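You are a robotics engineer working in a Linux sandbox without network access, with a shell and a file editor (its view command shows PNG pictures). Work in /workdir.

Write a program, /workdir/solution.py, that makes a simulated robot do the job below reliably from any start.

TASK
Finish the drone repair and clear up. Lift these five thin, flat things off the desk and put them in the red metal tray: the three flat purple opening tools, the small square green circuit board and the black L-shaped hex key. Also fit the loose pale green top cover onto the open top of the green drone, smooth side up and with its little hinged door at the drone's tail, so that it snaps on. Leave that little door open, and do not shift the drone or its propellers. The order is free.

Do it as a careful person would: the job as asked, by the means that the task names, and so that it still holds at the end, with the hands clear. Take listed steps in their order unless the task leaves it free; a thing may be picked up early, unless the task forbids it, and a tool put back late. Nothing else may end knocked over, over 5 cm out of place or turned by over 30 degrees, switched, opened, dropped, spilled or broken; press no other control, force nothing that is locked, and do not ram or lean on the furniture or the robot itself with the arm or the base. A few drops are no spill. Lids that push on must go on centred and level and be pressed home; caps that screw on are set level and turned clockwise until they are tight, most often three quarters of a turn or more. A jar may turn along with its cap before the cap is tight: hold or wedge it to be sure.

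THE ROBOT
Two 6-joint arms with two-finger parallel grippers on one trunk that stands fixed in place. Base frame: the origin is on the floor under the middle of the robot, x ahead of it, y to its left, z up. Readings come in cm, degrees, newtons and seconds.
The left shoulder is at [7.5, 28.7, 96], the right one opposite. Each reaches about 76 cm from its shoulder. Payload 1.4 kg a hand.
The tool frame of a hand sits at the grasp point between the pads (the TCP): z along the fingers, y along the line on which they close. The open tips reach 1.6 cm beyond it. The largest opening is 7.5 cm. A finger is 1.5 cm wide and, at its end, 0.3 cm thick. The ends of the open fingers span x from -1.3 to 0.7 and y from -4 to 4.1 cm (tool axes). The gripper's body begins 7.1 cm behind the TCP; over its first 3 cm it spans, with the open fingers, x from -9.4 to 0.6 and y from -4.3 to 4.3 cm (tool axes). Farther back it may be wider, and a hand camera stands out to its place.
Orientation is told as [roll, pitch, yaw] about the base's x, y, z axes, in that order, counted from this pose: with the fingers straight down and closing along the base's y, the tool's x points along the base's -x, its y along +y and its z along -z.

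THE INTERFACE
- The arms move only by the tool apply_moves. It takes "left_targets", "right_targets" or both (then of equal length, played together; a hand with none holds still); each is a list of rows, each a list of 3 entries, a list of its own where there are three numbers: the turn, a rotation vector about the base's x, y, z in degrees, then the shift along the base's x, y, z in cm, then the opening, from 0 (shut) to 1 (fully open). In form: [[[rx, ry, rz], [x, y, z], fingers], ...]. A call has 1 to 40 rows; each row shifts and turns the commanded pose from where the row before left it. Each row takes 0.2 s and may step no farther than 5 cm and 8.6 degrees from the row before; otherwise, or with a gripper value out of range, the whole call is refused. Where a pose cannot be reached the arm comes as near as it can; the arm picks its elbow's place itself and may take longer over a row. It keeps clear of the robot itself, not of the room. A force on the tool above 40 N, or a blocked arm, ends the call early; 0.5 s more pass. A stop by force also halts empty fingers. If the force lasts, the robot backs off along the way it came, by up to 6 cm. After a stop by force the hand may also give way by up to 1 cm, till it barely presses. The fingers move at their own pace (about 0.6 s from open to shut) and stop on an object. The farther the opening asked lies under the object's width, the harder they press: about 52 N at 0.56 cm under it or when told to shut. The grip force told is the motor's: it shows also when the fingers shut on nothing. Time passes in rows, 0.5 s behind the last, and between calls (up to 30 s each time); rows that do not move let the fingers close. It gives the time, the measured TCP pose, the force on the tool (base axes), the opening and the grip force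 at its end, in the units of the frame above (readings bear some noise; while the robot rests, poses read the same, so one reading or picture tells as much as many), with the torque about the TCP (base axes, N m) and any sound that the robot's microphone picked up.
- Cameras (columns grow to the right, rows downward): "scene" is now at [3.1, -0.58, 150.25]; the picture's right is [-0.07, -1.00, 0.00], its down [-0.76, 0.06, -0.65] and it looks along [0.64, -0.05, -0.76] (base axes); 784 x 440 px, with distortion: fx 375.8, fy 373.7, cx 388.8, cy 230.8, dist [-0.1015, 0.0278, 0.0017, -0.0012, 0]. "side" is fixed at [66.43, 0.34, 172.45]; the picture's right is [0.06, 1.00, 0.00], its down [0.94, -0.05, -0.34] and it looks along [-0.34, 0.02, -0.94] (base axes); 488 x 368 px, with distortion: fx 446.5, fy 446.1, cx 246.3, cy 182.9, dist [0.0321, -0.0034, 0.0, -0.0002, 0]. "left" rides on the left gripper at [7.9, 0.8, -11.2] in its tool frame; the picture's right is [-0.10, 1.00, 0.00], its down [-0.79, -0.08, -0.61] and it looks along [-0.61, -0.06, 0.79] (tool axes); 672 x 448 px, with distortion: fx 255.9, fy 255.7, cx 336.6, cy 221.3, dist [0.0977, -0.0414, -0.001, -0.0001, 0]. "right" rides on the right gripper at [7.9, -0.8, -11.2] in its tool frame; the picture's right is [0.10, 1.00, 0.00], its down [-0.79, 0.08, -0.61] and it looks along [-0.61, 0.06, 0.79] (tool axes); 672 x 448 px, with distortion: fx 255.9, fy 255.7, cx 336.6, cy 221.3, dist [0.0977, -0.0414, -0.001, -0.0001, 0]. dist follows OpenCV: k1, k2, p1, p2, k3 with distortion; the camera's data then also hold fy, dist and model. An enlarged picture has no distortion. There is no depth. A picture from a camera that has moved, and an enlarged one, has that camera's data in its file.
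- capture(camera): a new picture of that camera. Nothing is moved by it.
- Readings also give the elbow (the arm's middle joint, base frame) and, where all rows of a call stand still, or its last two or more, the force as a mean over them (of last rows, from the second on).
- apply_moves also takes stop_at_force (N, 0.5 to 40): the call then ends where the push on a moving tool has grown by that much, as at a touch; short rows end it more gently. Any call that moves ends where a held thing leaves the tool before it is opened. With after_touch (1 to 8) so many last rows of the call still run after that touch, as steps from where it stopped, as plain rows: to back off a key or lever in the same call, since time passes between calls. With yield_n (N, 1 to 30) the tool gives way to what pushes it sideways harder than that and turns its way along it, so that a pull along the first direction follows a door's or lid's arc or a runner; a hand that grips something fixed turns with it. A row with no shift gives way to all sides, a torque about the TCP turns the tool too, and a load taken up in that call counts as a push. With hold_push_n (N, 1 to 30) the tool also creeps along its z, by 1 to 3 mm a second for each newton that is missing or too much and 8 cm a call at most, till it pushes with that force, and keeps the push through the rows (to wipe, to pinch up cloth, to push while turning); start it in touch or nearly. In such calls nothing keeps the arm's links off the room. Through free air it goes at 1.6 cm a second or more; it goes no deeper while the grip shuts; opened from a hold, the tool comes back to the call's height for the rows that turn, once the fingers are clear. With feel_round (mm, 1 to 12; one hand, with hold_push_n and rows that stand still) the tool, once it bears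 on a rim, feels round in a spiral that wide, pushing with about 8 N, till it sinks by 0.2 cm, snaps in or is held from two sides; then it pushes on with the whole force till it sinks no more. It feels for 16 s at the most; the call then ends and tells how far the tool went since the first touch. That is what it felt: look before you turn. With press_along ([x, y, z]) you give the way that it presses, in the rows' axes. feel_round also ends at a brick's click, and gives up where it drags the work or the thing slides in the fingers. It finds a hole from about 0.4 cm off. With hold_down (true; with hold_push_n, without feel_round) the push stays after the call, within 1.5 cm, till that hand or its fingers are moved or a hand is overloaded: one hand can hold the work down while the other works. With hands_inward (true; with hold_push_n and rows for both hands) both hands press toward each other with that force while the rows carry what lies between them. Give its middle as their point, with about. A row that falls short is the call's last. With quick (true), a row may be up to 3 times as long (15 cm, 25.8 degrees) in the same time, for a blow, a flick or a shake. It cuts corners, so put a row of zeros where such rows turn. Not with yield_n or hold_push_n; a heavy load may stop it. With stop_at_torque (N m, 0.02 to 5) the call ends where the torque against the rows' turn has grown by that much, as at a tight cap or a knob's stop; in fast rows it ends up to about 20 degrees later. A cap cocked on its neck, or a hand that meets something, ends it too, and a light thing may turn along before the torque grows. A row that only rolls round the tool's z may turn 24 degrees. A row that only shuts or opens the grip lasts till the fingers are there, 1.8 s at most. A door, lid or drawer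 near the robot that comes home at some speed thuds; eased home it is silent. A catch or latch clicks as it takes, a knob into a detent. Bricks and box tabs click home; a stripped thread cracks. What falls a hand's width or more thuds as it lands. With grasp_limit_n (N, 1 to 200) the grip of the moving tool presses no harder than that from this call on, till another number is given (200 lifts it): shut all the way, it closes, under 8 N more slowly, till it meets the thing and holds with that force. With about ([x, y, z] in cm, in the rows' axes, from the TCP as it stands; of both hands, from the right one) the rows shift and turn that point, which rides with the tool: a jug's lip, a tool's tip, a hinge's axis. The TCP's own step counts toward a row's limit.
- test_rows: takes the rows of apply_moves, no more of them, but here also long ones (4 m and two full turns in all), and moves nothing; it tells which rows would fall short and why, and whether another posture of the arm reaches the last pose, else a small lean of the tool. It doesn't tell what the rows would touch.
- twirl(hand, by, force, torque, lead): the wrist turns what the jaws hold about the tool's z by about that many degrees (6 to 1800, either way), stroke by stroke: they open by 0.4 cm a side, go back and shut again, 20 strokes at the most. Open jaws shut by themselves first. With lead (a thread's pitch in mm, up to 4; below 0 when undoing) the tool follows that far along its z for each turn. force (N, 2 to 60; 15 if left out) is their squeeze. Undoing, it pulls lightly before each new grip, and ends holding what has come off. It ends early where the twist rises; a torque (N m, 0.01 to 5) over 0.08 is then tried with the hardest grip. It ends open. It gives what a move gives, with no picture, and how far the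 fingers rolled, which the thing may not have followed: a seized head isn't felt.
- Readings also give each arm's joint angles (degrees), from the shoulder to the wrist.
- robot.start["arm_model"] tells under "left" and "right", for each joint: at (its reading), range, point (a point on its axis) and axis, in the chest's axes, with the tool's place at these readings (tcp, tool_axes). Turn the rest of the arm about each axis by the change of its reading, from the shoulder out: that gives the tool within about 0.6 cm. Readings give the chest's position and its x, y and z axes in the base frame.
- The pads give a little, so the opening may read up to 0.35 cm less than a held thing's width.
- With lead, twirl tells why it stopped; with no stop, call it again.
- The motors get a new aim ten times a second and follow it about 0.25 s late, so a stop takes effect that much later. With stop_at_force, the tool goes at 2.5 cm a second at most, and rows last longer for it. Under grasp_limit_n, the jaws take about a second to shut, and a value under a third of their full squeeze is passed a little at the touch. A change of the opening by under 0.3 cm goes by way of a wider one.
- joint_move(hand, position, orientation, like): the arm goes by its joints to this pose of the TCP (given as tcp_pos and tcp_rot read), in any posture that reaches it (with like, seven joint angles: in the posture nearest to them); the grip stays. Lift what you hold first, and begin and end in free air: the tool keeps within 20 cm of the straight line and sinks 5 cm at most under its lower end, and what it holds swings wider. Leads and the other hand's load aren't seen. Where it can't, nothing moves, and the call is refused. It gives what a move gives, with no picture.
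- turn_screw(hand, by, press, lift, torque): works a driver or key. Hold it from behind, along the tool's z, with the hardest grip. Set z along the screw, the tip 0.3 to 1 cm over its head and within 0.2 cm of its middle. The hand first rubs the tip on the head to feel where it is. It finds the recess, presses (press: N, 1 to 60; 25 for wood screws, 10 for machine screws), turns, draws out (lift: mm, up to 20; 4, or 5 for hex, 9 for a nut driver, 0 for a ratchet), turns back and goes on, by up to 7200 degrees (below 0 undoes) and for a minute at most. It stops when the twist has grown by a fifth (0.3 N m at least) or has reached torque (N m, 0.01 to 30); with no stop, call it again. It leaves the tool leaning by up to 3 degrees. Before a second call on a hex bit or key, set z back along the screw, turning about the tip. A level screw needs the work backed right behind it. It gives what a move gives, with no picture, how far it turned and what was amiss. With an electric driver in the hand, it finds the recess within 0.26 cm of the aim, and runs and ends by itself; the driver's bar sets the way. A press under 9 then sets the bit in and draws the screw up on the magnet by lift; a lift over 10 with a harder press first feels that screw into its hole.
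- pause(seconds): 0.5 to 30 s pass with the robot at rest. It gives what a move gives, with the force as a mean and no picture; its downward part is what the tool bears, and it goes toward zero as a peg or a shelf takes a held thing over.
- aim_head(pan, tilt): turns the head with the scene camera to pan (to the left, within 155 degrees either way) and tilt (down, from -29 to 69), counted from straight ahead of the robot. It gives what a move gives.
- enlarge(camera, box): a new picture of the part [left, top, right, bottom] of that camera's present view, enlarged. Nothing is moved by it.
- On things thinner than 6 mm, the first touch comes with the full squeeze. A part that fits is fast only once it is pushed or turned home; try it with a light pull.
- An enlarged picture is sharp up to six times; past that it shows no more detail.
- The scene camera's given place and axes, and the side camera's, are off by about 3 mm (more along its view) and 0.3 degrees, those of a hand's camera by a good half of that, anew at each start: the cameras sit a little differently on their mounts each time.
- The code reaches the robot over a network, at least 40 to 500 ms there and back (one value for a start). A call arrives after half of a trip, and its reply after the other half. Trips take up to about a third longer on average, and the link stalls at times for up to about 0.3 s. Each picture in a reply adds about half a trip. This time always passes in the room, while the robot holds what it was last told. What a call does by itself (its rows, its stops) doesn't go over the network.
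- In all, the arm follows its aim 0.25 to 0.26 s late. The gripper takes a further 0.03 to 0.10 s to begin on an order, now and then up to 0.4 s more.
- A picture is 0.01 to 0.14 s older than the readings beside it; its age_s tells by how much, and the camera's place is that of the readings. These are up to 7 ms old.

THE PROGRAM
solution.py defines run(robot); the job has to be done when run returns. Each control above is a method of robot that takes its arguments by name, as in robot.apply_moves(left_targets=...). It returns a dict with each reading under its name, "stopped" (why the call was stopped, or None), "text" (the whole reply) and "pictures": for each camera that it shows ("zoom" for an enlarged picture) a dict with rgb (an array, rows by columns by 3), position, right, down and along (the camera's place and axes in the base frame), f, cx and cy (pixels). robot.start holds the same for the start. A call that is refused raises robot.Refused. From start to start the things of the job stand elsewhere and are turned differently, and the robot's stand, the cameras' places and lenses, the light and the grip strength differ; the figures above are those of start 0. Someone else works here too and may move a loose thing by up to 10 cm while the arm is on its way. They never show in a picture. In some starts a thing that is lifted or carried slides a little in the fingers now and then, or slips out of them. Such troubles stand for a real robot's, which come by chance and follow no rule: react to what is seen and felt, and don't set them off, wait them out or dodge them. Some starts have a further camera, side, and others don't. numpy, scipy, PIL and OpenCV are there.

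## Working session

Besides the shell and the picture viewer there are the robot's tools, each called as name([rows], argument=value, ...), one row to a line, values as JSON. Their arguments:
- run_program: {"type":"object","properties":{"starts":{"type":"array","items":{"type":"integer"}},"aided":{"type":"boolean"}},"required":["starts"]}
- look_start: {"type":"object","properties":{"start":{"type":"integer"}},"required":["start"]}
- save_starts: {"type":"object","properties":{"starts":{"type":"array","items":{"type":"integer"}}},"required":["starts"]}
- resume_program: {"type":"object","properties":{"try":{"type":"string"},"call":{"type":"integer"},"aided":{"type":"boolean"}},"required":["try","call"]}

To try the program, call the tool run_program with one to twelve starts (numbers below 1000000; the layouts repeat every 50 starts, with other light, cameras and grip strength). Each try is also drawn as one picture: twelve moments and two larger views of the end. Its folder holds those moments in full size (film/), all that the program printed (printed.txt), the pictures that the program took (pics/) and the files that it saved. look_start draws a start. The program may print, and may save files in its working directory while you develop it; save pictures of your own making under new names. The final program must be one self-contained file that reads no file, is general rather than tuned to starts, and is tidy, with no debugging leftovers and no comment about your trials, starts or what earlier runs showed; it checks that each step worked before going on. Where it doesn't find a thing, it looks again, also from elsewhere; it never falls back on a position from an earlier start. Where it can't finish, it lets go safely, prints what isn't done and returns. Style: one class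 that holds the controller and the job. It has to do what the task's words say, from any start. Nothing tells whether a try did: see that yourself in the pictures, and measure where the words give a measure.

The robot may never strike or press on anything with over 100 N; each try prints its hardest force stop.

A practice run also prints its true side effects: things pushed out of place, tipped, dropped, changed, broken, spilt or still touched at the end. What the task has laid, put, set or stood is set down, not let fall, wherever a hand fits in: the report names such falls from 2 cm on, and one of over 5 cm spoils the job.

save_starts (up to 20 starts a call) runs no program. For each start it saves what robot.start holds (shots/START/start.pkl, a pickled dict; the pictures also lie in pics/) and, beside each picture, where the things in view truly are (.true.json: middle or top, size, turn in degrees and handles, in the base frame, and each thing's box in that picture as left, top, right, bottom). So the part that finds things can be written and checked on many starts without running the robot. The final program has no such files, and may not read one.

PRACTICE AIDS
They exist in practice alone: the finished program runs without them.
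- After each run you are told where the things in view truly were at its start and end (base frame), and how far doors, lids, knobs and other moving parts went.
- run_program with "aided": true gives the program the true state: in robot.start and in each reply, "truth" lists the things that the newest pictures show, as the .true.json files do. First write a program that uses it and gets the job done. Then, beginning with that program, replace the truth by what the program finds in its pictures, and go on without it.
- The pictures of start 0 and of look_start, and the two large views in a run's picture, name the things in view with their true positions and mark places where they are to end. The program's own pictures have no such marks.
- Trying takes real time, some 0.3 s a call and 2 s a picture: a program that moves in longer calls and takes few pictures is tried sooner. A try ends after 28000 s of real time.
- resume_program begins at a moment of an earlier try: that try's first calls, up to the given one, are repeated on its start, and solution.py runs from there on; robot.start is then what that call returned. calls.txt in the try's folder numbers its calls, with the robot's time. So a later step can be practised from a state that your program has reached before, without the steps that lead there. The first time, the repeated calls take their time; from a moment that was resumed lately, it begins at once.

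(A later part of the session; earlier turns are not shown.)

View /workdir/tmp/m.png

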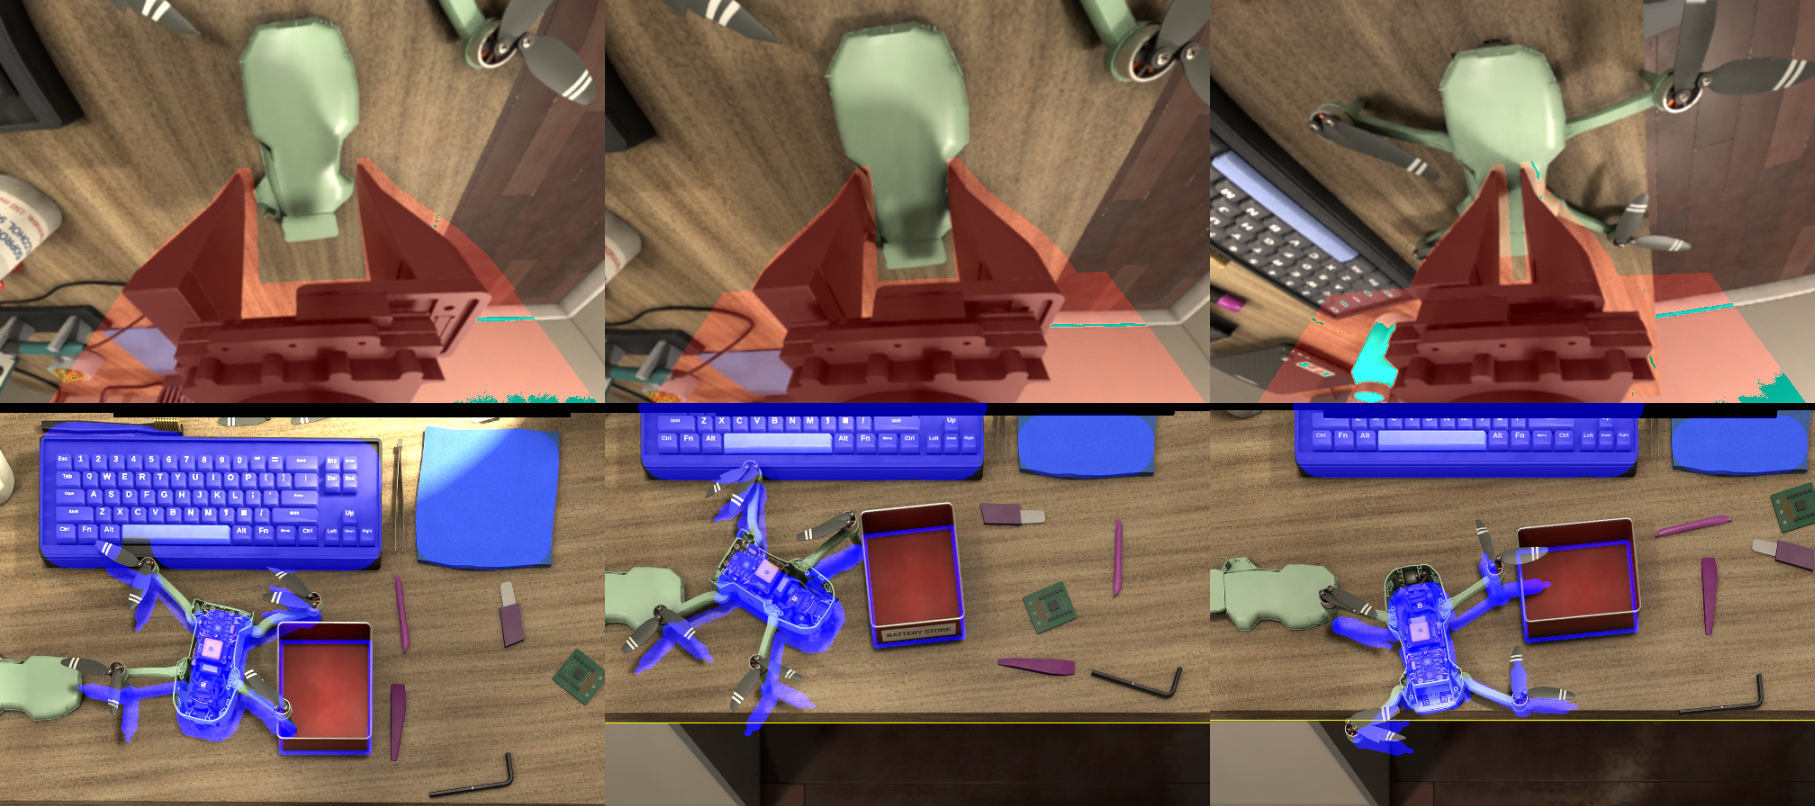

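```bash
cd /workdir && cat mk.sh && wc -l src/*.py && cat src/a_head.py src/b_cam.py
```

```text
cd /workdir; (cat src/[a-g]_*.py; [ -n "$1" ] && cat $1) > solution.py; python3 -m py_compile solution.py
   72 src/a_head.py
  145 src/b_cam.py
  200 src/c_shapes.py
   75 src/d_things.py
   49 src/e_arm.py
  109 src/f_plan.py
  107 src/g_job.py
  757 total
"""Fit the top cover on the drone and clear five flat things from the desk into the red tray.

The head camera maps the desk. The hands find their true pose on that map by the
grain of the wood, which makes up for the error in the joints' readings.
Lengths are in cm, angles in degrees, and poses are 4 x 4 matrices.
"""
from types import SimpleNamespace

import cv2
import numpy as np
from scipy.ndimage import gaussian_filter1d
from scipy.optimize import least_squares, minimize
from scipy.spatial.transform import Rotation

DESK = 75.0                                   # height of the desk
MAP_CORNER = np.array([74.0, 58.0])           # far left corner of the map
MAP_SHAPE = (1000, 2320)
MAP_CELL = 0.05
WOOD = np.array([140.0, 115.0, 85.0])         # the colour that the desk is balanced to
DOWN = np.diag([-1.0, 1.0, -1.0])             # tool axes with the fingers straight down


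# ---------------------------------------------------------------- poses

def pose(position=(0, 0, 0), turn=np.eye(3)):
    matrix = np.eye(4)
    matrix[:3, :3], matrix[:3, 3] = turn, position
    return matrix


def euler(axes, angles):
    return Rotation.from_euler(axes, angles, degrees=True).as_matrix()


def flat_pose(x, y, yaw, z=DESK):
    return pose((x, y, z), euler("z", yaw))


def apply(matrix, points):
    return np.asarray(points, float) @ matrix[:3, :3].T + matrix[:3, 3]


def inverse(matrix):
    return pose(-matrix[:3, :3].T @ matrix[:3, 3], matrix[:3, :3].T)


def turn_vector(turn):
    return Rotation.from_matrix(turn).as_rotvec(degrees=True)


def yaw_of(matrix):
    return np.degrees(np.arctan2(matrix[1, 0], matrix[0, 0]))


def wrap(angle, period=360):
    return (angle + period / 2) % period - period / 2


def nudged(matrix, step):
    """The pose shifted by step[:3] and turned by step[3:] about its own origin."""
    turn = Rotation.from_rotvec(step[3:], degrees=True).as_matrix()
    return pose(matrix[:3, 3] + step[:3], turn @ matrix[:3, :3])


def raised(matrix, height):
    return pose((0, 0, height)) @ matrix


def difference(goal, now):
    """The step that nudged() needs to get from now to goal."""
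    return np.r_[goal[:3, 3] - now[:3, 3], turn_vector(goal[:3, :3] @ now[:3, :3].T)]


# ---------------------------------------------------------------- cameras

def make_view(picture):
    axes = Rotation.from_matrix(np.array([picture["right"], picture["down"], picture["along"]]).T)
    lens = np.array([[picture["f"], 0, picture["cx"]],
                     [0, picture.get("fy", picture["f"]), picture["cy"]], [0, 0, 1.0]])
    return SimpleNamespace(rgb=np.asarray(picture["rgb"], np.float32), lens=lens, hidden=None,
                           pose=pose(picture["position"], axes.as_matrix()),
                           dist=np.array(picture.get("dist", np.zeros(5)), float))


def project(view, points):
    local = apply(inverse(view.pose), points)
    depth = np.maximum(local[..., 2], 1e-3)
    x, y = local[..., 0] / depth, local[..., 1] / depth
    k1, k2, p1, p2 = view.dist[:4]
    r2 = np.minimum(x * x + y * y, 2.6)
    radial = 1 + k1 * r2 + k2 * r2 * r2
    x, y = (x * radial + 2 * p1 * x * y + p2 * (r2 + 2 * x * x),
            y * radial + p1 * (r2 + 2 * y * y) + 2 * p2 * x * y)
    return np.stack([view.lens[0, 0] * x + view.lens[0, 2], view.lens[1, 1] * y + view.lens[1, 2]], -1)


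def sight_lines(view, pixels):
    flat = cv2.undistortPoints(np.asarray(pixels, float).reshape(-1, 1, 2), view.lens, view.dist)
    return np.c_[flat.reshape(-1, 2), np.ones(len(flat))]


def on_plane(camera, lines, height=DESK):
    rays = lines @ camera[:3, :3].T
    return camera[:3, 3] + rays * ((height - camera[2, 3]) / rays[:, 2])[:, None]


def to_world(view, pixels, height=DESK):
    return on_plane(view.pose, sight_lines(view, pixels), height)


def top_view(views, corner, shape, cell, height=DESK):
    """Views from one place, redrawn as one that looks straight down; far is up and left is left."""
    eye = views[0].pose[:3, 3]
    focal = (eye[2] - height) / cell
    lens = np.array([[focal, 0, (corner[1] - eye[1]) / cell], [0, focal, (corner[0] - eye[0]) / cell], [0, 0, 1]])
    rows, columns = np.meshgrid(np.arange(1.5, shape[0], 4), np.arange(1.5, shape[1], 4), indexing="ij")
    grid = np.stack([corner[0] - cell * rows, corner[1] - cell * columns, np.full_like(rows, height)], -1)
    total, weights = np.zeros((*shape, 3), np.float32), np.zeros(shape, np.float32)
    for view in views:
        source = cv2.resize(project(view, grid).astype(np.float32), shape[::-1])
        u, v = source[..., 0], source[..., 1]
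        high, wide = view.rgb.shape[:2]
        weight = np.clip(np.minimum(np.minimum(u, wide - 2 - u), np.minimum(v, high - 2 - v)) - 1, 0, 40) ** 2
        if view.hidden is not None:
            weight *= cv2.remap(view.hidden, source, None, cv2.INTER_NEAREST) == 0
        total += cv2.remap(view.rgb, source, None, cv2.INTER_CUBIC) * weight[..., None]
        weights += weight
    rgb = np.maximum(total / np.maximum(weights, 1e-6)[..., None], 0)
    return SimpleNamespace(rgb=rgb, seen=weights > 0, lens=lens, dist=np.zeros(5), cell=cell, hidden=None,
                           pose=pose(eye, [[0, -1, 0], [-1, 0, 0], [0, 0, -1]]))


def patch(views, centre, radius, cell, height=DESK):
    size = 4 * round(radius / cell / 2)
    return top_view(views, np.asarray(centre[:2]) + size * cell / 2, (size, size), cell, height)


def sample(image, pixels):
    pixels = np.asarray(pixels, np.float32)
    values = cv2.remap(image, pixels.reshape(len(pixels), -1, 2), None, cv2.INTER_LINEAR, borderValue=np.nan)
    return values.reshape(pixels.shape[:-1] + image.shape[2:])


def hiding(view, solids):
    """A copy of the view in which convex solids, given by points, are blanked out."""
    hidden = np.zeros(view.rgb.shape[:2], np.uint8) if view.hidden is None else view.hidden.copy()
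    for solid in solids:
        pixels = project(view, solid).clip(-9000, 9000).round().astype(np.int32)
        cv2.fillConvexPoly(hidden, cv2.convexHull(pixels), 1)
    return SimpleNamespace(**{**vars(view), "hidden": hidden})


def grain(rgb):
    grey = np.log(cv2.cvtColor(rgb, cv2.COLOR_RGB2GRAY) + 8)
    return np.clip(cv2.GaussianBlur(grey, (0, 0), 1.0) - cv2.GaussianBlur(grey, (0, 0), 4), -0.1, 0.1)


def match_grain(view, chart, search, half=24, stride=32):
    """Pairs of pixels in the view and places on the desk that show the same grain."""
    ahead = to_world(view, [[view.lens[0, 2], view.lens[1, 2] * 0.7]])[0]
    top = patch([view], ahead, 18, MAP_CELL)
    texture = grain(top.rgb)
    offset = np.round(project(chart, to_world(top, [[0, 0]]))[0]).astype(int)
    here, there = [], []
    for row in range(half + 4, len(texture) - half - 4, stride):
        for column in range(half + 4, len(texture) - half - 4, stride):
            box = np.s_[row - half:row + half, column - half:column + half]
            u, v = offset + (column, row) - half - search
            reach = 2 * (half + search)
            window = chart.grain[max(v, 0):max(v + reach, 0), max(u, 0):max(u + reach, 0)]
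            if not top.seen[box].all() or min(window.shape) < 2 * half + 4:
                continue
            score = cv2.matchTemplate(window, texture[box], cv2.TM_CCOEFF_NORMED)
            _, best, _, (i, j) = cv2.minMaxLoc(score)
            if best > 0.3 and 0 < j < score.shape[0] - 1 and 0 < i < score.shape[1] - 1:
                sides = np.array([[score[j, i - 1], score[j - 1, i]], [score[j, i + 1], score[j + 1, i]]])
                fine = 0.5 * (sides[0] - sides[1]) / (sides.sum(0) - 2 * best - 1e-9)
                there.append(np.array([max(u, 0) + i, max(v, 0) + j]) + fine + half)
                here.append((column, row))
    if len(here) < 8:
        return np.zeros((0, 2)), np.zeros((0, 3))
    return project(view, to_world(top, here)), to_world(chart, there)


def locate(view, chart, searches=((60, 0.15), (6, 0.05))):
    """Correct the view's pose and colours against the map. False if the desk is not recognised."""
    guess = view.pose
    for search, tolerance in searches:
        pixels, places = match_grain(view, chart, search)
        good = np.zeros(0, bool)
        if len(pixels):
            lines = sight_lines(view, pixels)
            good = cv2.findHomography(lines[:, :2], places[:, :2], cv2.RANSAC, tolerance, maxIters=5000)[1].ravel() > 0
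        if good.sum() < 14:
            view.pose = guess
            return False
        start = view.pose
        fit = least_squares(lambda step: (on_plane(nudged(start, step), lines[good]) - places[good])[:, :2].ravel(),
                            np.zeros(6), loss="soft_l1", f_scale=0.02)
        view.pose = nudged(start, fit.x)
    if fit.fun.std() > 0.04 or np.linalg.norm(difference(view.pose, guess)[3:]) > 10:
        view.pose = guess
        return False
    ratio = sample(chart.rgb, project(chart, places[good])) / (sample(view.rgb, pixels[good]) + 1)
    view.gain = np.nanmedian(ratio, axis=0).astype(np.float32)
    view.rgb = view.rgb * view.gain
    view.matches = int(good.sum())
    return True


def make_chart(views):
    chart = top_view(views, MAP_CORNER, MAP_SHAPE, MAP_CELL)
    chart.gain = (WOOD / np.median(chart.rgb[340:660:4, ::4].reshape(-1, 3), axis=0)).astype(np.float32)
    chart.rgb *= chart.gain
    chart.grain = grain(chart.rgb)
    return chart
```

```bash
cd /workdir && cat src/c_shapes.py src/d_things.py
```

```text
# ---------------------------------------------------------------- shapes
# The drone and its cover are described with x toward the nose, y to the left and z above the desk.

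DRONE_RIM = [
    [(-6.01, -3.26, 2.7), (-4.48, -3.34, 2.8), (-3.47, -2.32, 3.11), (0.42, -2.35, 3.12)],
    [(2.9, -3.14, 3.36), (4.14, -2.99, 3.51), (5.37, -2.84, 3.51), (6.05, -2.47, 3.5), (6.71, -1.8, 3.55),
     (6.81, -1.14, 3.54), (6.9, 1.0, 3.55), (6.67, 1.94, 3.58), (6.04, 2.64, 3.57), (5.47, 2.96, 3.57),
     (4.18, 3.16, 3.48), (2.93, 3.33, 3.33)],
    [(0.39, 2.6, 3.11), (-1.37, 2.31, 3.11), (-3.38, 2.27, 3.11), (-4.44, 3.33, 2.83), (-5.78, 3.24, 2.74)],
    [(-5.46, 1.92, 3.29), (-5.51, -1.78, 3.31)]]
DRONE_ARMS = [[(2.1, 3.3, 3.1), (4.2, 8.4, 3.5)], [(2.1, -3.3, 3.1), (4.2, -8.4, 3.5)],
              [(-4.7, 3.9, 1.6), (-8.4, 8.8, 1.7)], [(-4.5, -3.9, 1.6), (-8.2, -8.9, 1.7)]]
DRONE_MOTORS = [[(4.35, 8.8, 4.7), (4.4, 9.0, 0.3)], [(4.35, -8.8, 4.7), (4.4, -9.0, 0.3)],
                [(-8.57, 8.95, 2.6), (-8.57, 8.95, 1.7)], [(-8.32, -9.17, 2.6), (-8.32, -9.17, 1.7)]]
DRONE_BLADES = [[(4.5, 9.2, 5.1), (1.5, 4.8, 5.0)], [(4.7, 8.3, 5.3), (1.1, 4.1, 5.2)],
                [(4.3, -8.6, 5.2), (9.3, -8.0, 5.1)], [(4.9, -9.3, 5.2), (4.8, -14.5, 5.1)],
                [(-8.0, 9.2, 3.1), (-7.6, 3.7, 3.0)], [(-8.7, 8.6, 3.1), (-10.7, 3.9, 3.1)],
                [(-8.4, -9.0, 3.1), (-3.0, -9.6, 3.0)], [(-8.0, -9.9, 3.1), (-9.2, -15.0, 3.0)]]
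COVER_EDGE = [
    [(-5.79, -2.05, 0.48), (-4.85, -3.42, 0.1), (-3.74, -3.44, 0.1), (-2.53, -2.34, 0.27), (-1.32, -2.34, 0.21),
     (-0.33, -2.53, 0.2), (0.76, -3.56, 0.14), (2.56, -3.47, 0.06), (4.2, -3.06, 0.12), (5.79, -2.19, 0.25),
     (6.26, -1.0, 0.33), (6.24, 0.69, 0.4), (6.05, 2.3, 0.42), (4.97, 3.15, 0.4), (2.6, 3.48, 0.37),
     (0.8, 3.5, 0.42), (-0.18, 2.54, 0.37)],
    [(-0.01, 3.17, 0.45), (-2.43, 3.23, 0.48), (-3.74, 4.51, 0.49), (-5.25, 4.4, 0.46)]]
COVER_DOOR = [[(-6.01, 2.38, 1.48), (-6.59, 2.55, 1.53), (-8.41, 2.51, 1.67), (-8.65, 2.35, 1.62),
               (-8.49, -1.6, 1.54), (-8.36, -2.11, 1.45), (-6.57, -1.91, 1.38), (-6.13, -1.82, 1.36)]]
TRAY_HALF = np.array([6.15, 4.94])            # to the middle of the rim
TRAY_HEIGHT = 3.35
TRAY_RIM = [[(a * x, a * y, TRAY_HEIGHT) for x, y in side] for a in (1, -1)
            for side in (((TRAY_HALF[0], -4), (TRAY_HALF[0], 4)), ((5.2, TRAY_HALF[1]), (-5.2, TRAY_HALF[1])))]


def trace(lines, step=0.25):
    """Points along polylines, and the direction of the line at each."""
    points, directions = [], []
    for line in lines:
        line = np.array(line, float)
        for start, span in zip(line, np.diff(line, axis=0)):
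            length = np.linalg.norm(span)
            count = max(1, round(length / step))
            points += [start + span * (i + 0.5) / count for i in range(count)]
            directions += [span / length] * count
    return np.array(points), np.array(directions)


def slab(xs, ys, zs, step=0.5):
    """Points that fill a box."""
    axes = [np.linspace(low, high, 1 + int(np.ceil((high - low) / step))) for low, high in (xs, ys, zs)]
    return np.stack(np.meshgrid(*axes, indexing="ij"), -1).reshape(-1, 3)


def colours(rgb):
    """Masks of the colours that matter, in a picture balanced to the wood."""
    r, g, b = np.moveaxis(np.log(cv2.GaussianBlur(rgb, (0, 0), 1.0).clip(0) + 5), -1, 0)
    dark = (np.maximum(r, g) < 4.0) & (g - r > -0.4)
    return {"pale": (g - r > 0.02) & (g - r < 0.24) & (b - g < -0.1) & (g > 4.0),
            "green": (g - r > -0.03) & (b - g < -0.02) & (g > 3.5),
            "purple": (g - r < -0.2) & (b - g > 0.08) & (r > 3.6),
            "red": (g - r < -0.55) & (b - g < 0.08) & (r > 3.4),
            "blue": (b - r > 0.3) & (g > r),
            "wood": (np.abs(g - r + 0.2) < 0.1) & (np.abs(b - g + 0.3) < 0.12) & (r > 4.2),
            "grey": dark | (np.abs(g - r) < 0.17) & (np.abs(b - g) < 0.19),
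            "dark": dark}


def greenness(rgb):
    return rgb[..., 1] - 0.82 * rgb[..., 0]


def whiteness(rgb):
    return 0.5 * np.ascontiguousarray(rgb[..., 2])


def best_match(top, layers, yaws, radius):
    """The flat pose at which points agree best with colour masks; layers are (colour, points, weight)."""
    height = top.pose[2, 3] - top.lens[0, 0] * top.cell
    half = int(radius / top.cell)
    best = (-np.inf, None)
    for yaw in yaws:
        kernels = {colour: np.zeros((2 * half + 1, 2 * half + 1), np.float32) for colour, _, _ in layers}
        for colour, points, weight in layers:
            cells = np.round(half - (points @ euler("z", yaw).T)[:, :2] / top.cell).astype(int)
            np.add.at(kernels[colour], (cells[:, 0], cells[:, 1]), weight / len(cells))
        score = sum(cv2.filter2D(top.masks[colour], -1, kernel, borderType=cv2.BORDER_CONSTANT)
                    for colour, kernel in kernels.items())
        _, value, _, pixel = cv2.minMaxLoc(score)
        if value > best[0]:
            best = (value, flat_pose(*to_world(top, [pixel], height)[0, :2], yaw))
    return best


def colour_masks(view, centre, radius, height, shrink=3):
    """Soft colour masks of a part of the desk as seen from above, in cells of shrink mm."""
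    fine = patch([view], centre, radius, 0.1, DESK + height)
    masks = {colour: cv2.GaussianBlur((mask & fine.seen).astype(np.float32), (0, 0), 0.55 * shrink + 0.3)
             for colour, mask in dict(colours(fine.rgb), seen=fine.seen).items()}
    return SimpleNamespace(lens=fine.lens / [[shrink], [shrink], [1]], dist=fine.dist, pose=fine.pose, cell=0.1 * shrink,
                           masks={colour: mask[::shrink, ::shrink].copy() for colour, mask in masks.items()})


def find_line(view, image, points, directions, reach, ridge):
    """Where a ridge or a falling edge crosses each point's normal: pixel, normal in 1/cm, strength."""
    pixels = project(view, points)
    along = project(view, points + 0.05 * directions) - pixels
    along /= np.linalg.norm(along, axis=1, keepdims=True) + 1e-9
    normal = np.c_[-along[:, 1], along[:, 0]]
    scale = view.lens[0, 0] / apply(inverse(view.pose), points)[:, 2:]
    steps = np.arange(-reach - 0.1, reach + 0.105, 0.01)
    across = pixels[:, None] + (normal * scale)[:, None] * steps[:, None]
    profile = np.mean([sample(image, across + (side * along * scale)[:, None]) for side in (-0.06, 0, 0.06)], 0)
    if ridge:
        response = -40 * gaussian_filter1d(profile, 4, order=2, mode="nearest")
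    else:
        response = -7.5 * gaussian_filter1d(profile, 3, order=1, mode="nearest")
    response = np.nan_to_num(response)[:, 10:-10]
    peak, strength = response.argmax(1), response.max(1)
    strength[(peak == 0) | (peak == response.shape[1] - 1) | np.isnan(profile).any(1)] = 0
    return pixels + normal * scale * steps[10:-10][peak, None], normal / scale, strength


def fit_lines(views, lines, feature, ridge, guess, stiffness, reaches=(0.5, 0.3, 0.15, 0.1)):
    """Fit the pose of polylines to the views. Also gives the share of them that the pictures bear out."""
    model, model_directions = trace(lines)
    images = [feature(view.rgb) if view.hidden is None else np.where(view.hidden, np.float32("nan"), feature(view.rgb))
              for view in views]
    step = np.zeros(6)
    for reach in reaches:
        now = nudged(guess, step)
        points, directions = apply(now, model), model_directions @ now[:3, :3].T
        found, expected = [], 0
        for view, image in zip(views, images):
            pixels, normals, strength = find_line(view, image, points, directions, reach, ridge)
            sight = view.pose[:3, 3] - points
            facing = np.sum(np.cross(directions, now[:3, 2]) * sight, 1) / np.linalg.norm(sight, axis=1)
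            shown = (ridge | (facing > -0.35)) & ~np.isnan(sample(image, project(view, points)))
            use = shown & (strength > 3)
            found.append((view, model[use], pixels[use], normals[use]))
            expected += shown.sum()

        def misses(trial):
            moved = nudged(guess, trial)
            return np.concatenate([np.sum((project(view, apply(moved, part)) - pixels) * normals, 1)
                                   for view, part, pixels, normals in found])

        def cost(trial):
            soft = max(0.025, reach / 5)
            miss = misses(trial) / soft
            return np.r_[soft * np.sign(miss) * np.sqrt(np.log1p(miss ** 2)), trial * stiffness]

        step = least_squares(cost, step, max_nfev=15).x
    return nudged(guess, step), np.sum(np.abs(misses(step)) < 0.06) / max(expected, 40)


ON_DESK = np.array([0.01, 0.01, 2, 0.3, 0.3, 0.002])       # stiffness of a fit, per cm and per degree
NEARLY_LEVEL = np.array([0.01, 0.01, 0.1, 0.02, 0.02, 0.002])


def fit_drone(views, guess, stiffness=ON_DESK, **more):
    return fit_lines(views, DRONE_RIM, greenness, True, guess, stiffness, **more)


def fit_cover(views, guess, stiffness=ON_DESK, **more):
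    return fit_lines(views, COVER_EDGE + COVER_DOOR, greenness, False, guess, stiffness, **more)


def find_drone(view, centre, radius):
    top = colour_masks(view, centre, radius, 3.0)
    inside = slab((-4.5, 5.5), (-1.5, 1.5), (0, 0))
    beside = np.r_[slab((-2.5, 0), (4.5, 7), (0, 0)), slab((-2.5, 0), (-7, -4.5), (0, 0)), slab((9, 10), (-3, 3), (0, 0))]
    layers = [("pale", trace(DRONE_RIM + DRONE_ARMS)[0], 1), ("pale", np.r_[inside, beside], -1),
              ("dark", inside, 0.4)]
    guess = best_match(top, layers, range(0, 360, 4), 13)[1]
    return max((fit_drone([view], guess @ flat_pose(0, 0, yaw, 0)) for yaw in (0, -3, 3, 180)), key=lambda fit: fit[1])


def find_cover(view, centre, radius, height=0.0):
    top = colour_masks(view, centre, radius, height + 0.5)
    points, directions = trace(COVER_EDGE + COVER_DOOR)
    outward = np.cross(directions, (0, 0, 1))
    layers = [("pale", np.r_[points - 0.4 * outward, slab((-7, 5), (-1.5, 1.5), (0, 0))], 1),
              ("pale", points + 0.6 * outward, -1)]
    score, guess = best_match(top, layers, range(0, 360, 5), 11)
    found, share = fit_cover([view], raised(guess, height))
    return found, share * (score > 0.5)


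def fit_tray(view, guess):
    return fit_lines([view], TRAY_RIM, whiteness, True, guess, ON_DESK, (0.9, 0.5, 0.2, 0.1))


def find_tray(view, centre, radius):
    top = colour_masks(view, centre, radius, TRAY_HEIGHT)
    rim = trace(TRAY_RIM)[0]
    layers = [("red", np.r_[rim * 0.88, slab((-5, 5), (-4, 4), (0, 0), 1.0)], 1), ("red", rim, -0.6),
              ("red", rim * 1.6, -0.3)]
    score, guess = best_match(top, layers, range(0, 180, 4), 13)
    found, share = fit_tray(view, guess)
    return found, share * (score > 0.3)


# ---------------------------------------------------------------- the flat things
# Each has a colour, the outline of that colour, any further part, and places to pinch it:
# x, y, the direction square to the pinch, and the width there.

def flat_thing(colour, outline, pinches, blade=()):
    corners = np.array(outline, np.float32)
    grid = slab((-6, 6), (-4, 4), (0, 0), 0.1)
    depth = np.array([cv2.pointPolygonTest(corners, (float(x), float(y)), True) for x, y, _ in grid])
    steel = slab(*blade, (0, 0), 0.3) if blade else np.zeros((0, 3))
    return SimpleNamespace(colour=colour, pinches=pinches, blade=steel,
                           inside=grid[(depth > 0.04) & (depth < 0.55)][::3], around=grid[np.abs(depth + 0.35) < 0.1][::3],
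                           body=np.r_[trace([np.c_[np.r_[corners, corners[:1]], np.zeros(len(corners) + 1)]], 0.5)[0],
                                      np.c_[corners, np.zeros(len(corners))], steel[::2]])


THINGS = {
    "board": flat_thing("green", [(2.4, 2.2), (-2.4, 2.2), (-2.4, -2.2), (2.4, -2.2)],
                        [(0, 0, 0, 4.4), (0, 0, 90, 4.8)]),
    "case opener": flat_thing("purple", [(3.2, 1.07), (-0.85, 1.07), (-0.85, -1.07), (3.55, -1.07)],
                              [(0.6, 0, 0, 2.15), (1.6, 0, 0, 2.15)], blade=((-3.6, -1.0), (-0.6, 0.6))),
    "wedge": flat_thing("purple", [(4.25, 0.27), (-1.8, 0.82), (-3.0, 0.75), (-4.27, 0.43), (-4.15, -1.02), (4.3, -0.27)],
                        [(-0.7, 0, 0, 1.45), (0.5, 0, 0, 1.25), (-2.0, 0, 0, 1.65)]),
    "pry tool": flat_thing("purple", [(4.35, 0), (3.7, 0.38), (-3.7, 0.38), (-4.35, 0), (-3.7, -0.38), (3.7, -0.38)],
                           [(0, 0, 0, 0.75), (1.3, 0, 0, 0.75), (-1.3, 0, 0, 0.75)]),
    "hex key": flat_thing("grey", [(4.75, 3.35), (4.25, 3.35), (4.25, 0.7), (3.8, 0.25), (-4.75, 0.25), (-4.75, -0.25),
                                   (4.05, -0.25), (4.75, 0.45)],
                          [(1.0, 0, 0, 0.5), (-0.4, 0, 0, 0.5), (2.0, 0, 0, 0.5)]),
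}
OVER = pose(turn=np.diag([1.0, -1.0, -1.0]))               # turns a flat thing on its back


def thing_layers(name):
    thing = THINGS[name]
    layers = [(thing.colour, thing.inside, 1.0), (thing.colour, thing.around, -1.0)]
    if len(thing.blade):
        return [(colour, points, 0.85 * weight) for colour, points, weight in layers] + [("grey", thing.blade, 0.15)]
    if name == "hex key":                                  # its short arm tells it from tweezers and cables
        return [(colour, points[part], 0.5 * weight) for colour, points, weight in layers
                for part in (points[:, 1] > 0.8, points[:, 1] <= 0.8)]
    return layers


def fit_thing(name, view, guess):
    """Refine the pose of a flat thing in its plane. Also gives how well it matches (1 at best)."""
    height = guess[2, 3] - DESK + 0.3
    top, layers = colour_masks(view, guess[:3, 3], 8, height, 1), thing_layers(name)

    def placed(step):
        return nudged(guess, np.r_[step[:2], 0, 0, 0, 10 * step[2]])

    def misfit(step):
        total = weights = 0
        for colour, points, weight in layers:
            pixels = project(top, apply(raised(placed(step), 0.3), points))
            total += weight * np.nan_to_num(sample(top.masks[colour], pixels)).mean()
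            weights += abs(weight) * np.nan_to_num(sample(top.masks["seen"], pixels)).mean() / 2
        return -total / max(weights, 0.3) + 0.01 * np.sum(step ** 2)

    fit = minimize(misfit, np.zeros(3), method="Nelder-Mead",
                   options={"initial_simplex": np.r_[np.zeros((1, 3)), 0.25 * np.eye(3)], "xatol": 0.01})
    return placed(fit.x), -fit.fun


def find_thing(name, view, centre, radius, height=0.0):
    """Search for a flat thing, lying either way up."""
    top = colour_masks(view, centre, radius, height + 0.3, 2)
    symmetric = name in ("board", "pry tool")
    fits = []
    for side in (np.eye(4),) if symmetric else (np.eye(4), OVER):
        layers = [(colour, apply(side, points), weight) for colour, points, weight in thing_layers(name)]
        guess = best_match(top, layers, range(0, 180 if symmetric else 360, 6), 6.5)[1]
        fits.append(fit_thing(name, view, raised(guess, height) @ side))
    return max(fits, key=lambda fit: fit[1])
```

```bash
cd /workdir && cat src/e_arm.py src/f_plan.py src/g_job.py xbase.py
```

```text
# ---------------------------------------------------------------- arms

def make_arm(start, hand):
    model, chest = start["arm_model"][hand], np.array(start["chest position"])
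    axes = np.array(model["axis"], float)
    used = np.linalg.norm(axes, axis=1) > 0.5
    tool = Rotation.from_matrix(np.array(model["tool_axes"]).T).as_matrix()
    return SimpleNamespace(used=used, at=np.array(model["at"])[used], range=np.array(model["range"])[used],
                           points=np.array(model["point"])[used] + chest, tool=pose(model["tcp"] + chest, tool),
                           axes=axes[used] / np.linalg.norm(axes[used], axis=1, keepdims=True))


def forward(arm, joints):
    """Tool poses for rows of joint angles, and each joint's axis and a point on it."""
    joints = np.atleast_2d(joints)
    chain, axes, points = np.tile(np.eye(4), (len(joints), 1, 1)), [], []
    for angles, at, axis, point in zip(joints.T, arm.at, arm.axes, arm.points):
        axes.append(chain[:, :3, :3] @ axis)
        points.append(chain[:, :3, :3] @ point + chain[:, :3, 3])
        link = np.tile(np.eye(4), (len(joints), 1, 1))
        link[:, :3, :3] = Rotation.from_rotvec((angles - at)[:, None] * axis, degrees=True).as_matrix()
        link[:, :3, 3] = point - link[:, :3, :3] @ point
        chain = chain @ link
    return chain @ arm.tool, np.stack(axes, 1), np.stack(points, 1)


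def solve(arm, goals, near=None, margin=3.0):
    """Joint angles for tool poses, and which of them are within reach."""
    goals = np.reshape(goals, (-1, 4, 4))
    if near is None:
        bearing = np.degrees(np.arctan2(goals[:, 1, 3] - arm.points[0, 1], goals[:, 0, 3] - arm.points[0, 0]))
        yaw = np.degrees(np.arctan2(-goals[:, 0, 1], goals[:, 1, 1]))
        joints = np.tile([0, 45, 75, 50, 90, 0.0], (len(goals), 1))
        joints[:, 0] = arm.axes[0, 2] * bearing
        joints[:, 5] = np.clip(-arm.axes[0, 2] * wrap(yaw - bearing), -110, 110)
    else:
        joints = np.tile(near, (len(goals), 1)).astype(float)
    for _ in range(30):
        tools, axes, points = forward(arm, joints)
        turn = Rotation.from_matrix(goals[:, :3, :3] @ tools[:, :3, :3].transpose(0, 2, 1)).as_rotvec()
        error = np.c_[goals[:, :3, 3] - tools[:, :3, 3], 20 * turn]
        if np.abs(error).max() < 0.002:
            break
        rates = np.concatenate([np.cross(axes, tools[:, None, :3, 3] - points), 20 * axes], 2)
        step = np.linalg.solve(rates @ rates.transpose(0, 2, 1) + np.eye(6), rates @ error[..., None])[..., 0]
        joints = np.clip(joints + np.degrees(step).clip(-20, 20), arm.range[:, 0] + margin, arm.range[:, 1] - margin)
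    return joints, np.linalg.norm(error, axis=1) < 0.05


# ---------------------------------------------------------------- the gripper and the room it has

FULL_OPENING = 7.5
TIP = 1.6                                                  # from the TCP to the ends of the fingers
MARGINS = (0.1, 0.25, 0.45, 0.7, 1.1)                      # the grades in which room is measured
RELIEF_CELL = 0.1
WRIST = np.r_[slab((-9.4, 0.6), (-5.5, 5.5), (-7.1, -7.1), 1.5), slab((6.2, 9.6), (-3, 3), (-9.9, -9.9), 1.5),
              slab((11, 11), (-3, 3), (-11.7, -11.7), 1.5)]


def finger_points(shut, opening, swell=0.0):
    """What the finger on the tool's +y sweeps between two openings."""
    slices = []
    for up in (-swell, 0.4, 0.9, 1.5, 2.1, 2.8, 3.5, 4.3, 5.2, 6.2, 7.4, 8.7):
        outside = opening / 2 + np.interp(up, (0, 2.5, 4.5, 6.8), (0.3, 0.7, 1.5, 2.6))
        slices.append(slab((-0.5 - up - swell, 0.6 + swell), (shut / 2 - swell, outside + swell), (TIP - up, TIP - up),
                           0.45 + up / 8))
    return np.vstack(slices)


def gripper_points(shut, opening):
    finger = finger_points(shut, opening)
    return np.r_[finger, finger * (1, -1, 1), WRIST]


def gripper_solids(tool, opening):
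    """Convex parts of the gripper, a little swollen, as its camera sees them."""
    finger = finger_points(opening, opening, 0.2)
    parts = [finger[finger[:, 2] > -2], finger[finger[:, 2] < -1]]
    parts += [part * (1, -1, 1) for part in parts] + [slab((-9.4, 1.2), (-6, 6), (-13, -6.8), 3)]
    return [apply(tool, part) for part in parts]


def tool_pose(point, heading, tilt=0.0, skew=0.0):
    """The tool with its fingertips at a point: tilted about the pinch, camera side down, and skewed across it."""
    turn = euler("ZYX", (heading, -tilt, skew)) @ DOWN
    return pose(point - turn @ (np.clip(tilt / 30, -0.45, 0.45), 0, TIP), turn)


def cells_of(points):
    """Row and column of points in a relief."""
    cells = np.round((MAP_CORNER - points[..., :2]) / RELIEF_CELL).astype(int)
    return cells[..., 0].clip(0, MAP_SHAPE[0] // 2 - 1), cells[..., 1].clip(0, MAP_SHAPE[1] // 2 - 1)


def disc(radius):
    return cv2.getStructuringElement(cv2.MORPH_ELLIPSE, (2 * round(radius / RELIEF_CELL) + 1,) * 2)


def relief_of(points, radius):
    """A map of heights above the desk, from the points that stand there."""
    relief = np.zeros((MAP_SHAPE[0] // 2, MAP_SHAPE[1] // 2), np.float32)
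    np.maximum.at(relief, cells_of(points), points[:, 2] - DESK)
    return cv2.dilate(relief, disc(radius))


def drone_relief(drone, body=True):
    blades = np.array(DRONE_BLADES)
    middles = blades + np.diff(blades, axis=1) * [[0.1], [-0.25]]
    parts = [(trace(blades, 0.1)[0], 0.3, 0.2), (trace(middles, 0.1)[0], 0.75, 0.2),
             (trace(DRONE_MOTORS, 0.1)[0], 1.0, 0.6), (trace(DRONE_ARMS, 0.1)[0], 0.6, 0.4)]
    if body:
        parts += [(trace(DRONE_RIM, 0.1)[0], 0.5, 0.1), (slab((-5.8, 6.2), (-1.5, 1.5), (4, 4)), 1.2, 1.0)]
    return np.max([relief_of(apply(raised(drone, above), points), radius) for points, radius, above in parts], 0)


def tray_relief(tray):
    corners = [(*(TRAY_HALF * signs), TRAY_HEIGHT) for signs in ((1, 1), (-1, 1), (-1, -1), (1, -1), (1, 1))]
    return relief_of(apply(tray, trace([corners], 0.1)[0]), 0.2)


def in_tray(tray, points, margin=0.0):
    return (np.abs(apply(inverse(tray), points)[..., :2]) < TRAY_HALF - margin).all(-1)


def study_desk(chart):
    """The x of the desk's front edge, and a relief of the large things that stand at the back."""
    masks = colours(chart.rgb[::2, ::2])
    edge = MAP_CORNER[0] - RELIEF_CELL * np.flatnonzero(masks["wood"][:, 60:-60].mean(1) > 0.4).max()
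    relief = np.zeros(masks["wood"].shape, np.float32)
    for colour, height in (("blue", 0.6), ("grey", 2.6)):
        solid = cv2.morphologyEx(masks[colour].astype(np.uint8), cv2.MORPH_CLOSE, disc(0.3))
        relief[cv2.morphologyEx(solid, cv2.MORPH_OPEN, disc(3.0)) > 0] = height
    relief[cells_of(np.array([edge + 3, 0]))[0]:] = 0
    return edge, relief


def ceilings(relief, margins=MARGINS):
    """For each margin, the heights that a point must stay above to keep it."""
    grown = [cv2.dilate(relief, disc(margin)) for margin in margins]
    return [np.where(heights > 0, DESK + heights + margin, -np.inf) for heights, margin in zip(grown, margins)]


def carried(poses, points):
    poses = np.asarray(poses)
    return points @ poses[:, :3, :3].transpose(0, 2, 1) + poses[:, None, :3, 3]


def room(levels, poses, points):
    """For each pose, the widest margin that its points keep; 0 where they would touch."""
    places = carried(poses, points)
    cells = cells_of(places)
    return np.max([margin * (places[..., 2] > level[cells]).all(1) for margin, level in zip(MARGINS, levels)], 0)


def tightness(margin):
    return np.where(margin > 0, 0.5 / np.maximum(margin, 0.1), np.inf)


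# ---------------------------------------------------------------- the job

PLAY = np.array([0.23, 0.8, 0.45, 0.27, 0.26, 0.33])      # how far friction lets each joint trail
FULL_OPENING = 7.5
TIP = 1.6                                                  # from the TCP to the ends of the fingers
PARK = {"left": pose((20, 47, 100), DOWN), "right": pose((20, -47, 100), DOWN)}


class DroneRepair:
    def __init__(self, robot):
        self.robot = robot
        self.state = robot.start
        self.arms = {hand: make_arm(robot.start, hand) for hand in PARK}
        self.error = {hand: np.zeros(6) for hand in PARK}      # true pose less read pose
        self.lag = {hand: np.zeros(6) for hand in PARK}        # commanded less read joint angles
        self.opening = {hand: FULL_OPENING for hand in PARK}
        self.chart = None

    # ------------------------------------------------------------ moving

    def reading(self, hand):
        return pose(self.state[hand + "_tcp_pos"], euler("xyz", self.state[hand + "_tcp_rot"]) @ DOWN)

    def tool(self, hand):
        return nudged(self.reading(hand), self.error[hand])

    def joints(self, hand):
        arm = self.arms[hand]
        return solve(arm, self.reading(hand), np.array(self.state[hand + "_joint angles"])[arm.used], -5)[0][0]

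    def width(self, hand):
        return self.state[hand + "_grip_width"]

    def follow(self, hand, path, **options):
        """Run through rows of joint angles, leading each joint by as much as it trails."""
        arm, start, lag = self.arms[hand], self.joints(hand), self.lag[hand]
        commands, reached = [start + lag], start
        for joints in path:
            moving = np.abs(joints - reached) > 0.06
            lag = np.where(moving, np.sign(joints - reached) * PLAY, lag)
            reached = np.where(moving, joints, reached)
            commands.append(reached + lag)
        self.send(hand, forward(arm, np.array(commands))[0], **options)
        moved = self.joints(hand) - start
        trailing = np.clip(commands[-1] - start - moved, -1.3 * PLAY, 1.3 * PLAY)
        self.lag[hand] = np.where(np.abs(moved) > 3 * PLAY, lag, trailing)

    def send(self, hand, poses, **options):
        rows = []
        for before, after in zip(poses, poses[1:]):
            step = difference(after, before)
            count = max(1, int(np.ceil(max(np.linalg.norm(step[:3]) / 4.9, np.linalg.norm(step[3:]) / 8.4))))
            rows += [[(step[3:] / count).tolist(), (step[:3] / count).tolist(), self.opening[hand] / FULL_OPENING]] * count
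        for first in range(0, len(rows), 40):
            self.state = self.robot.apply_moves(**{hand + "_targets": rows[first:first + 40]}, **options)
            if self.state["stopped"]:
                break

    def line(self, hand, goal, pace=2.5, **options):
        """Move the tool straight to a true pose, at so many cm a row."""
        now = self.reading(hand)
        step = difference(nudged(goal, -self.error[hand]), now)
        count = int(np.ceil(max(np.linalg.norm(step[:3]) / pace, np.linalg.norm(step[3:]) / 5))) + 1
        shares = np.sin(np.linspace(0, np.pi / 2, count + 1)[1:])
        path, _ = solve(self.arms[hand], [nudged(now, step * share) for share in shares], self.joints(hand), 0.5)
        self.follow(hand, path, **options)

    def swing(self, hand, goal, pace=3.5):
        """Move by the joints to a true pose; both ends must be well above the desk."""
        arm, start = self.arms[hand], self.joints(hand)
        end = solve(arm, nudged(goal, -self.error[hand]))[0][0]
        ends = forward(arm, [start, end])[0][:, :3, 3]
        count = int(np.ceil(max(np.linalg.norm(ends[1] - ends[0]) / pace, np.abs(end - start).max() / 6))) + 2
        shares = (1 - np.cos(np.linspace(0, np.pi, count + 1)[1:, None])) / 2
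        self.follow(hand, start + shares * (end - start))

    def grip(self, hand, opening, **options):
        self.opening[hand] = float(np.clip(opening, 0, FULL_OPENING))
        self.send(hand, [np.eye(4)] * 2, **options)

    # ------------------------------------------------------------ looking

    def survey(self):
        self.state = self.robot.aim_head(pan=0, tilt=58)
        whole = make_view(self.robot.capture(camera="scene")["pictures"]["scene"])
        tiles = []
        for near, far in ((25, 48), (46, 72)):
            for middle in (-41, -14, 14, 41):
                corners = [(x, middle + side, DESK) for x in (near, far) for side in (-15, 15)]
                tiles.append(self.enlarge("scene", whole, corners))
        self.chart = make_chart(tiles)

    def enlarge(self, camera, view, points):
        pixels = project(view, points).clip(0, view.rgb.shape[1::-1])
        box = [int(value) for value in (*pixels.min(0), *pixels.max(0))]
        return make_view(self.robot.enlarge(camera=camera, box=box)["pictures"]["zoom"])

    def look(self, hand):
        """Take a picture with the hand, and learn from it where the hand truly is."""
        view = make_view(self.robot.capture(camera=hand)["pictures"][hand])
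        mount = inverse(self.reading(hand)) @ view.pose
        view.pose = self.tool(hand) @ mount
        view.located = locate(view, self.chart)
        if view.located:
            self.error[hand] = difference(view.pose @ inverse(mount), self.reading(hand))
        return view

import pickle
np.set_printoptions(precision=2,suppress=True,linewidth=170)
def pp(T): return np.r_[T[:3,3],Rotation.from_matrix(T[:3,:3]).as_euler('xyz',degrees=True)]
class X(DroneRepair):
    n=0
    def save(s,name,v):
        w=SimpleNamespace(**{k:x for k,x in vars(v).items() if k!='grain'}); w.rgb=v.rgb.clip(0,255).astype(np.uint8); pickle.dump(w,open(name+'.v','wb'))
    def look(s,h,name=None):
        v=super().look(h); s.n+=1; v.tool=s.tool(h)
        s.save('l%02d_%s'%(s.n,name or ''),v)
        if not v.located: print('NOT LOCATED',name)
        return v
    def show(s,h,msg=''):
        T=s.tool(h); st=s.state
        print(msg,T[:3,3],Rotation.from_matrix(T[:3,:3]@DOWN).as_euler('xyz',degrees=True).round(1),'F',st[h+'_force'],'w',st[h+'_grip_width'],st[h+'_grasp_force'],st['stopped'] or '',s.extra())
    def extra(s):
        return [(k,v) for k,v in s.state.items() if not k.startswith(('left','right','chest','head p','stopped','text','truth','pictures')) and k!='t'] or ''
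    def send(s,*a,**k):
        super().send(*a,**k)
        if s.extra(): print('   EXTRA',s.extra())
    def settle(s,h,goal,tol=0.08,n=4):
        for i in range(n):
            s.line(h,goal,1)
            if np.linalg.norm(difference(goal,s.tool(h))[:3])<tol: break
    def truth(s,cam,v,P,names):
        P=np.array(P); u=project(v,P); r=s.robot.enlarge(camera=cam,box=[int(x) for x in(*(u-[70,40]),*(u+[70,40]))])
        for t in r.get('truth',[]):
            if t['name'] in names: print('  T',{k:x for k,x in t.items() if k not in('box','size','shut_open','moves')})
```

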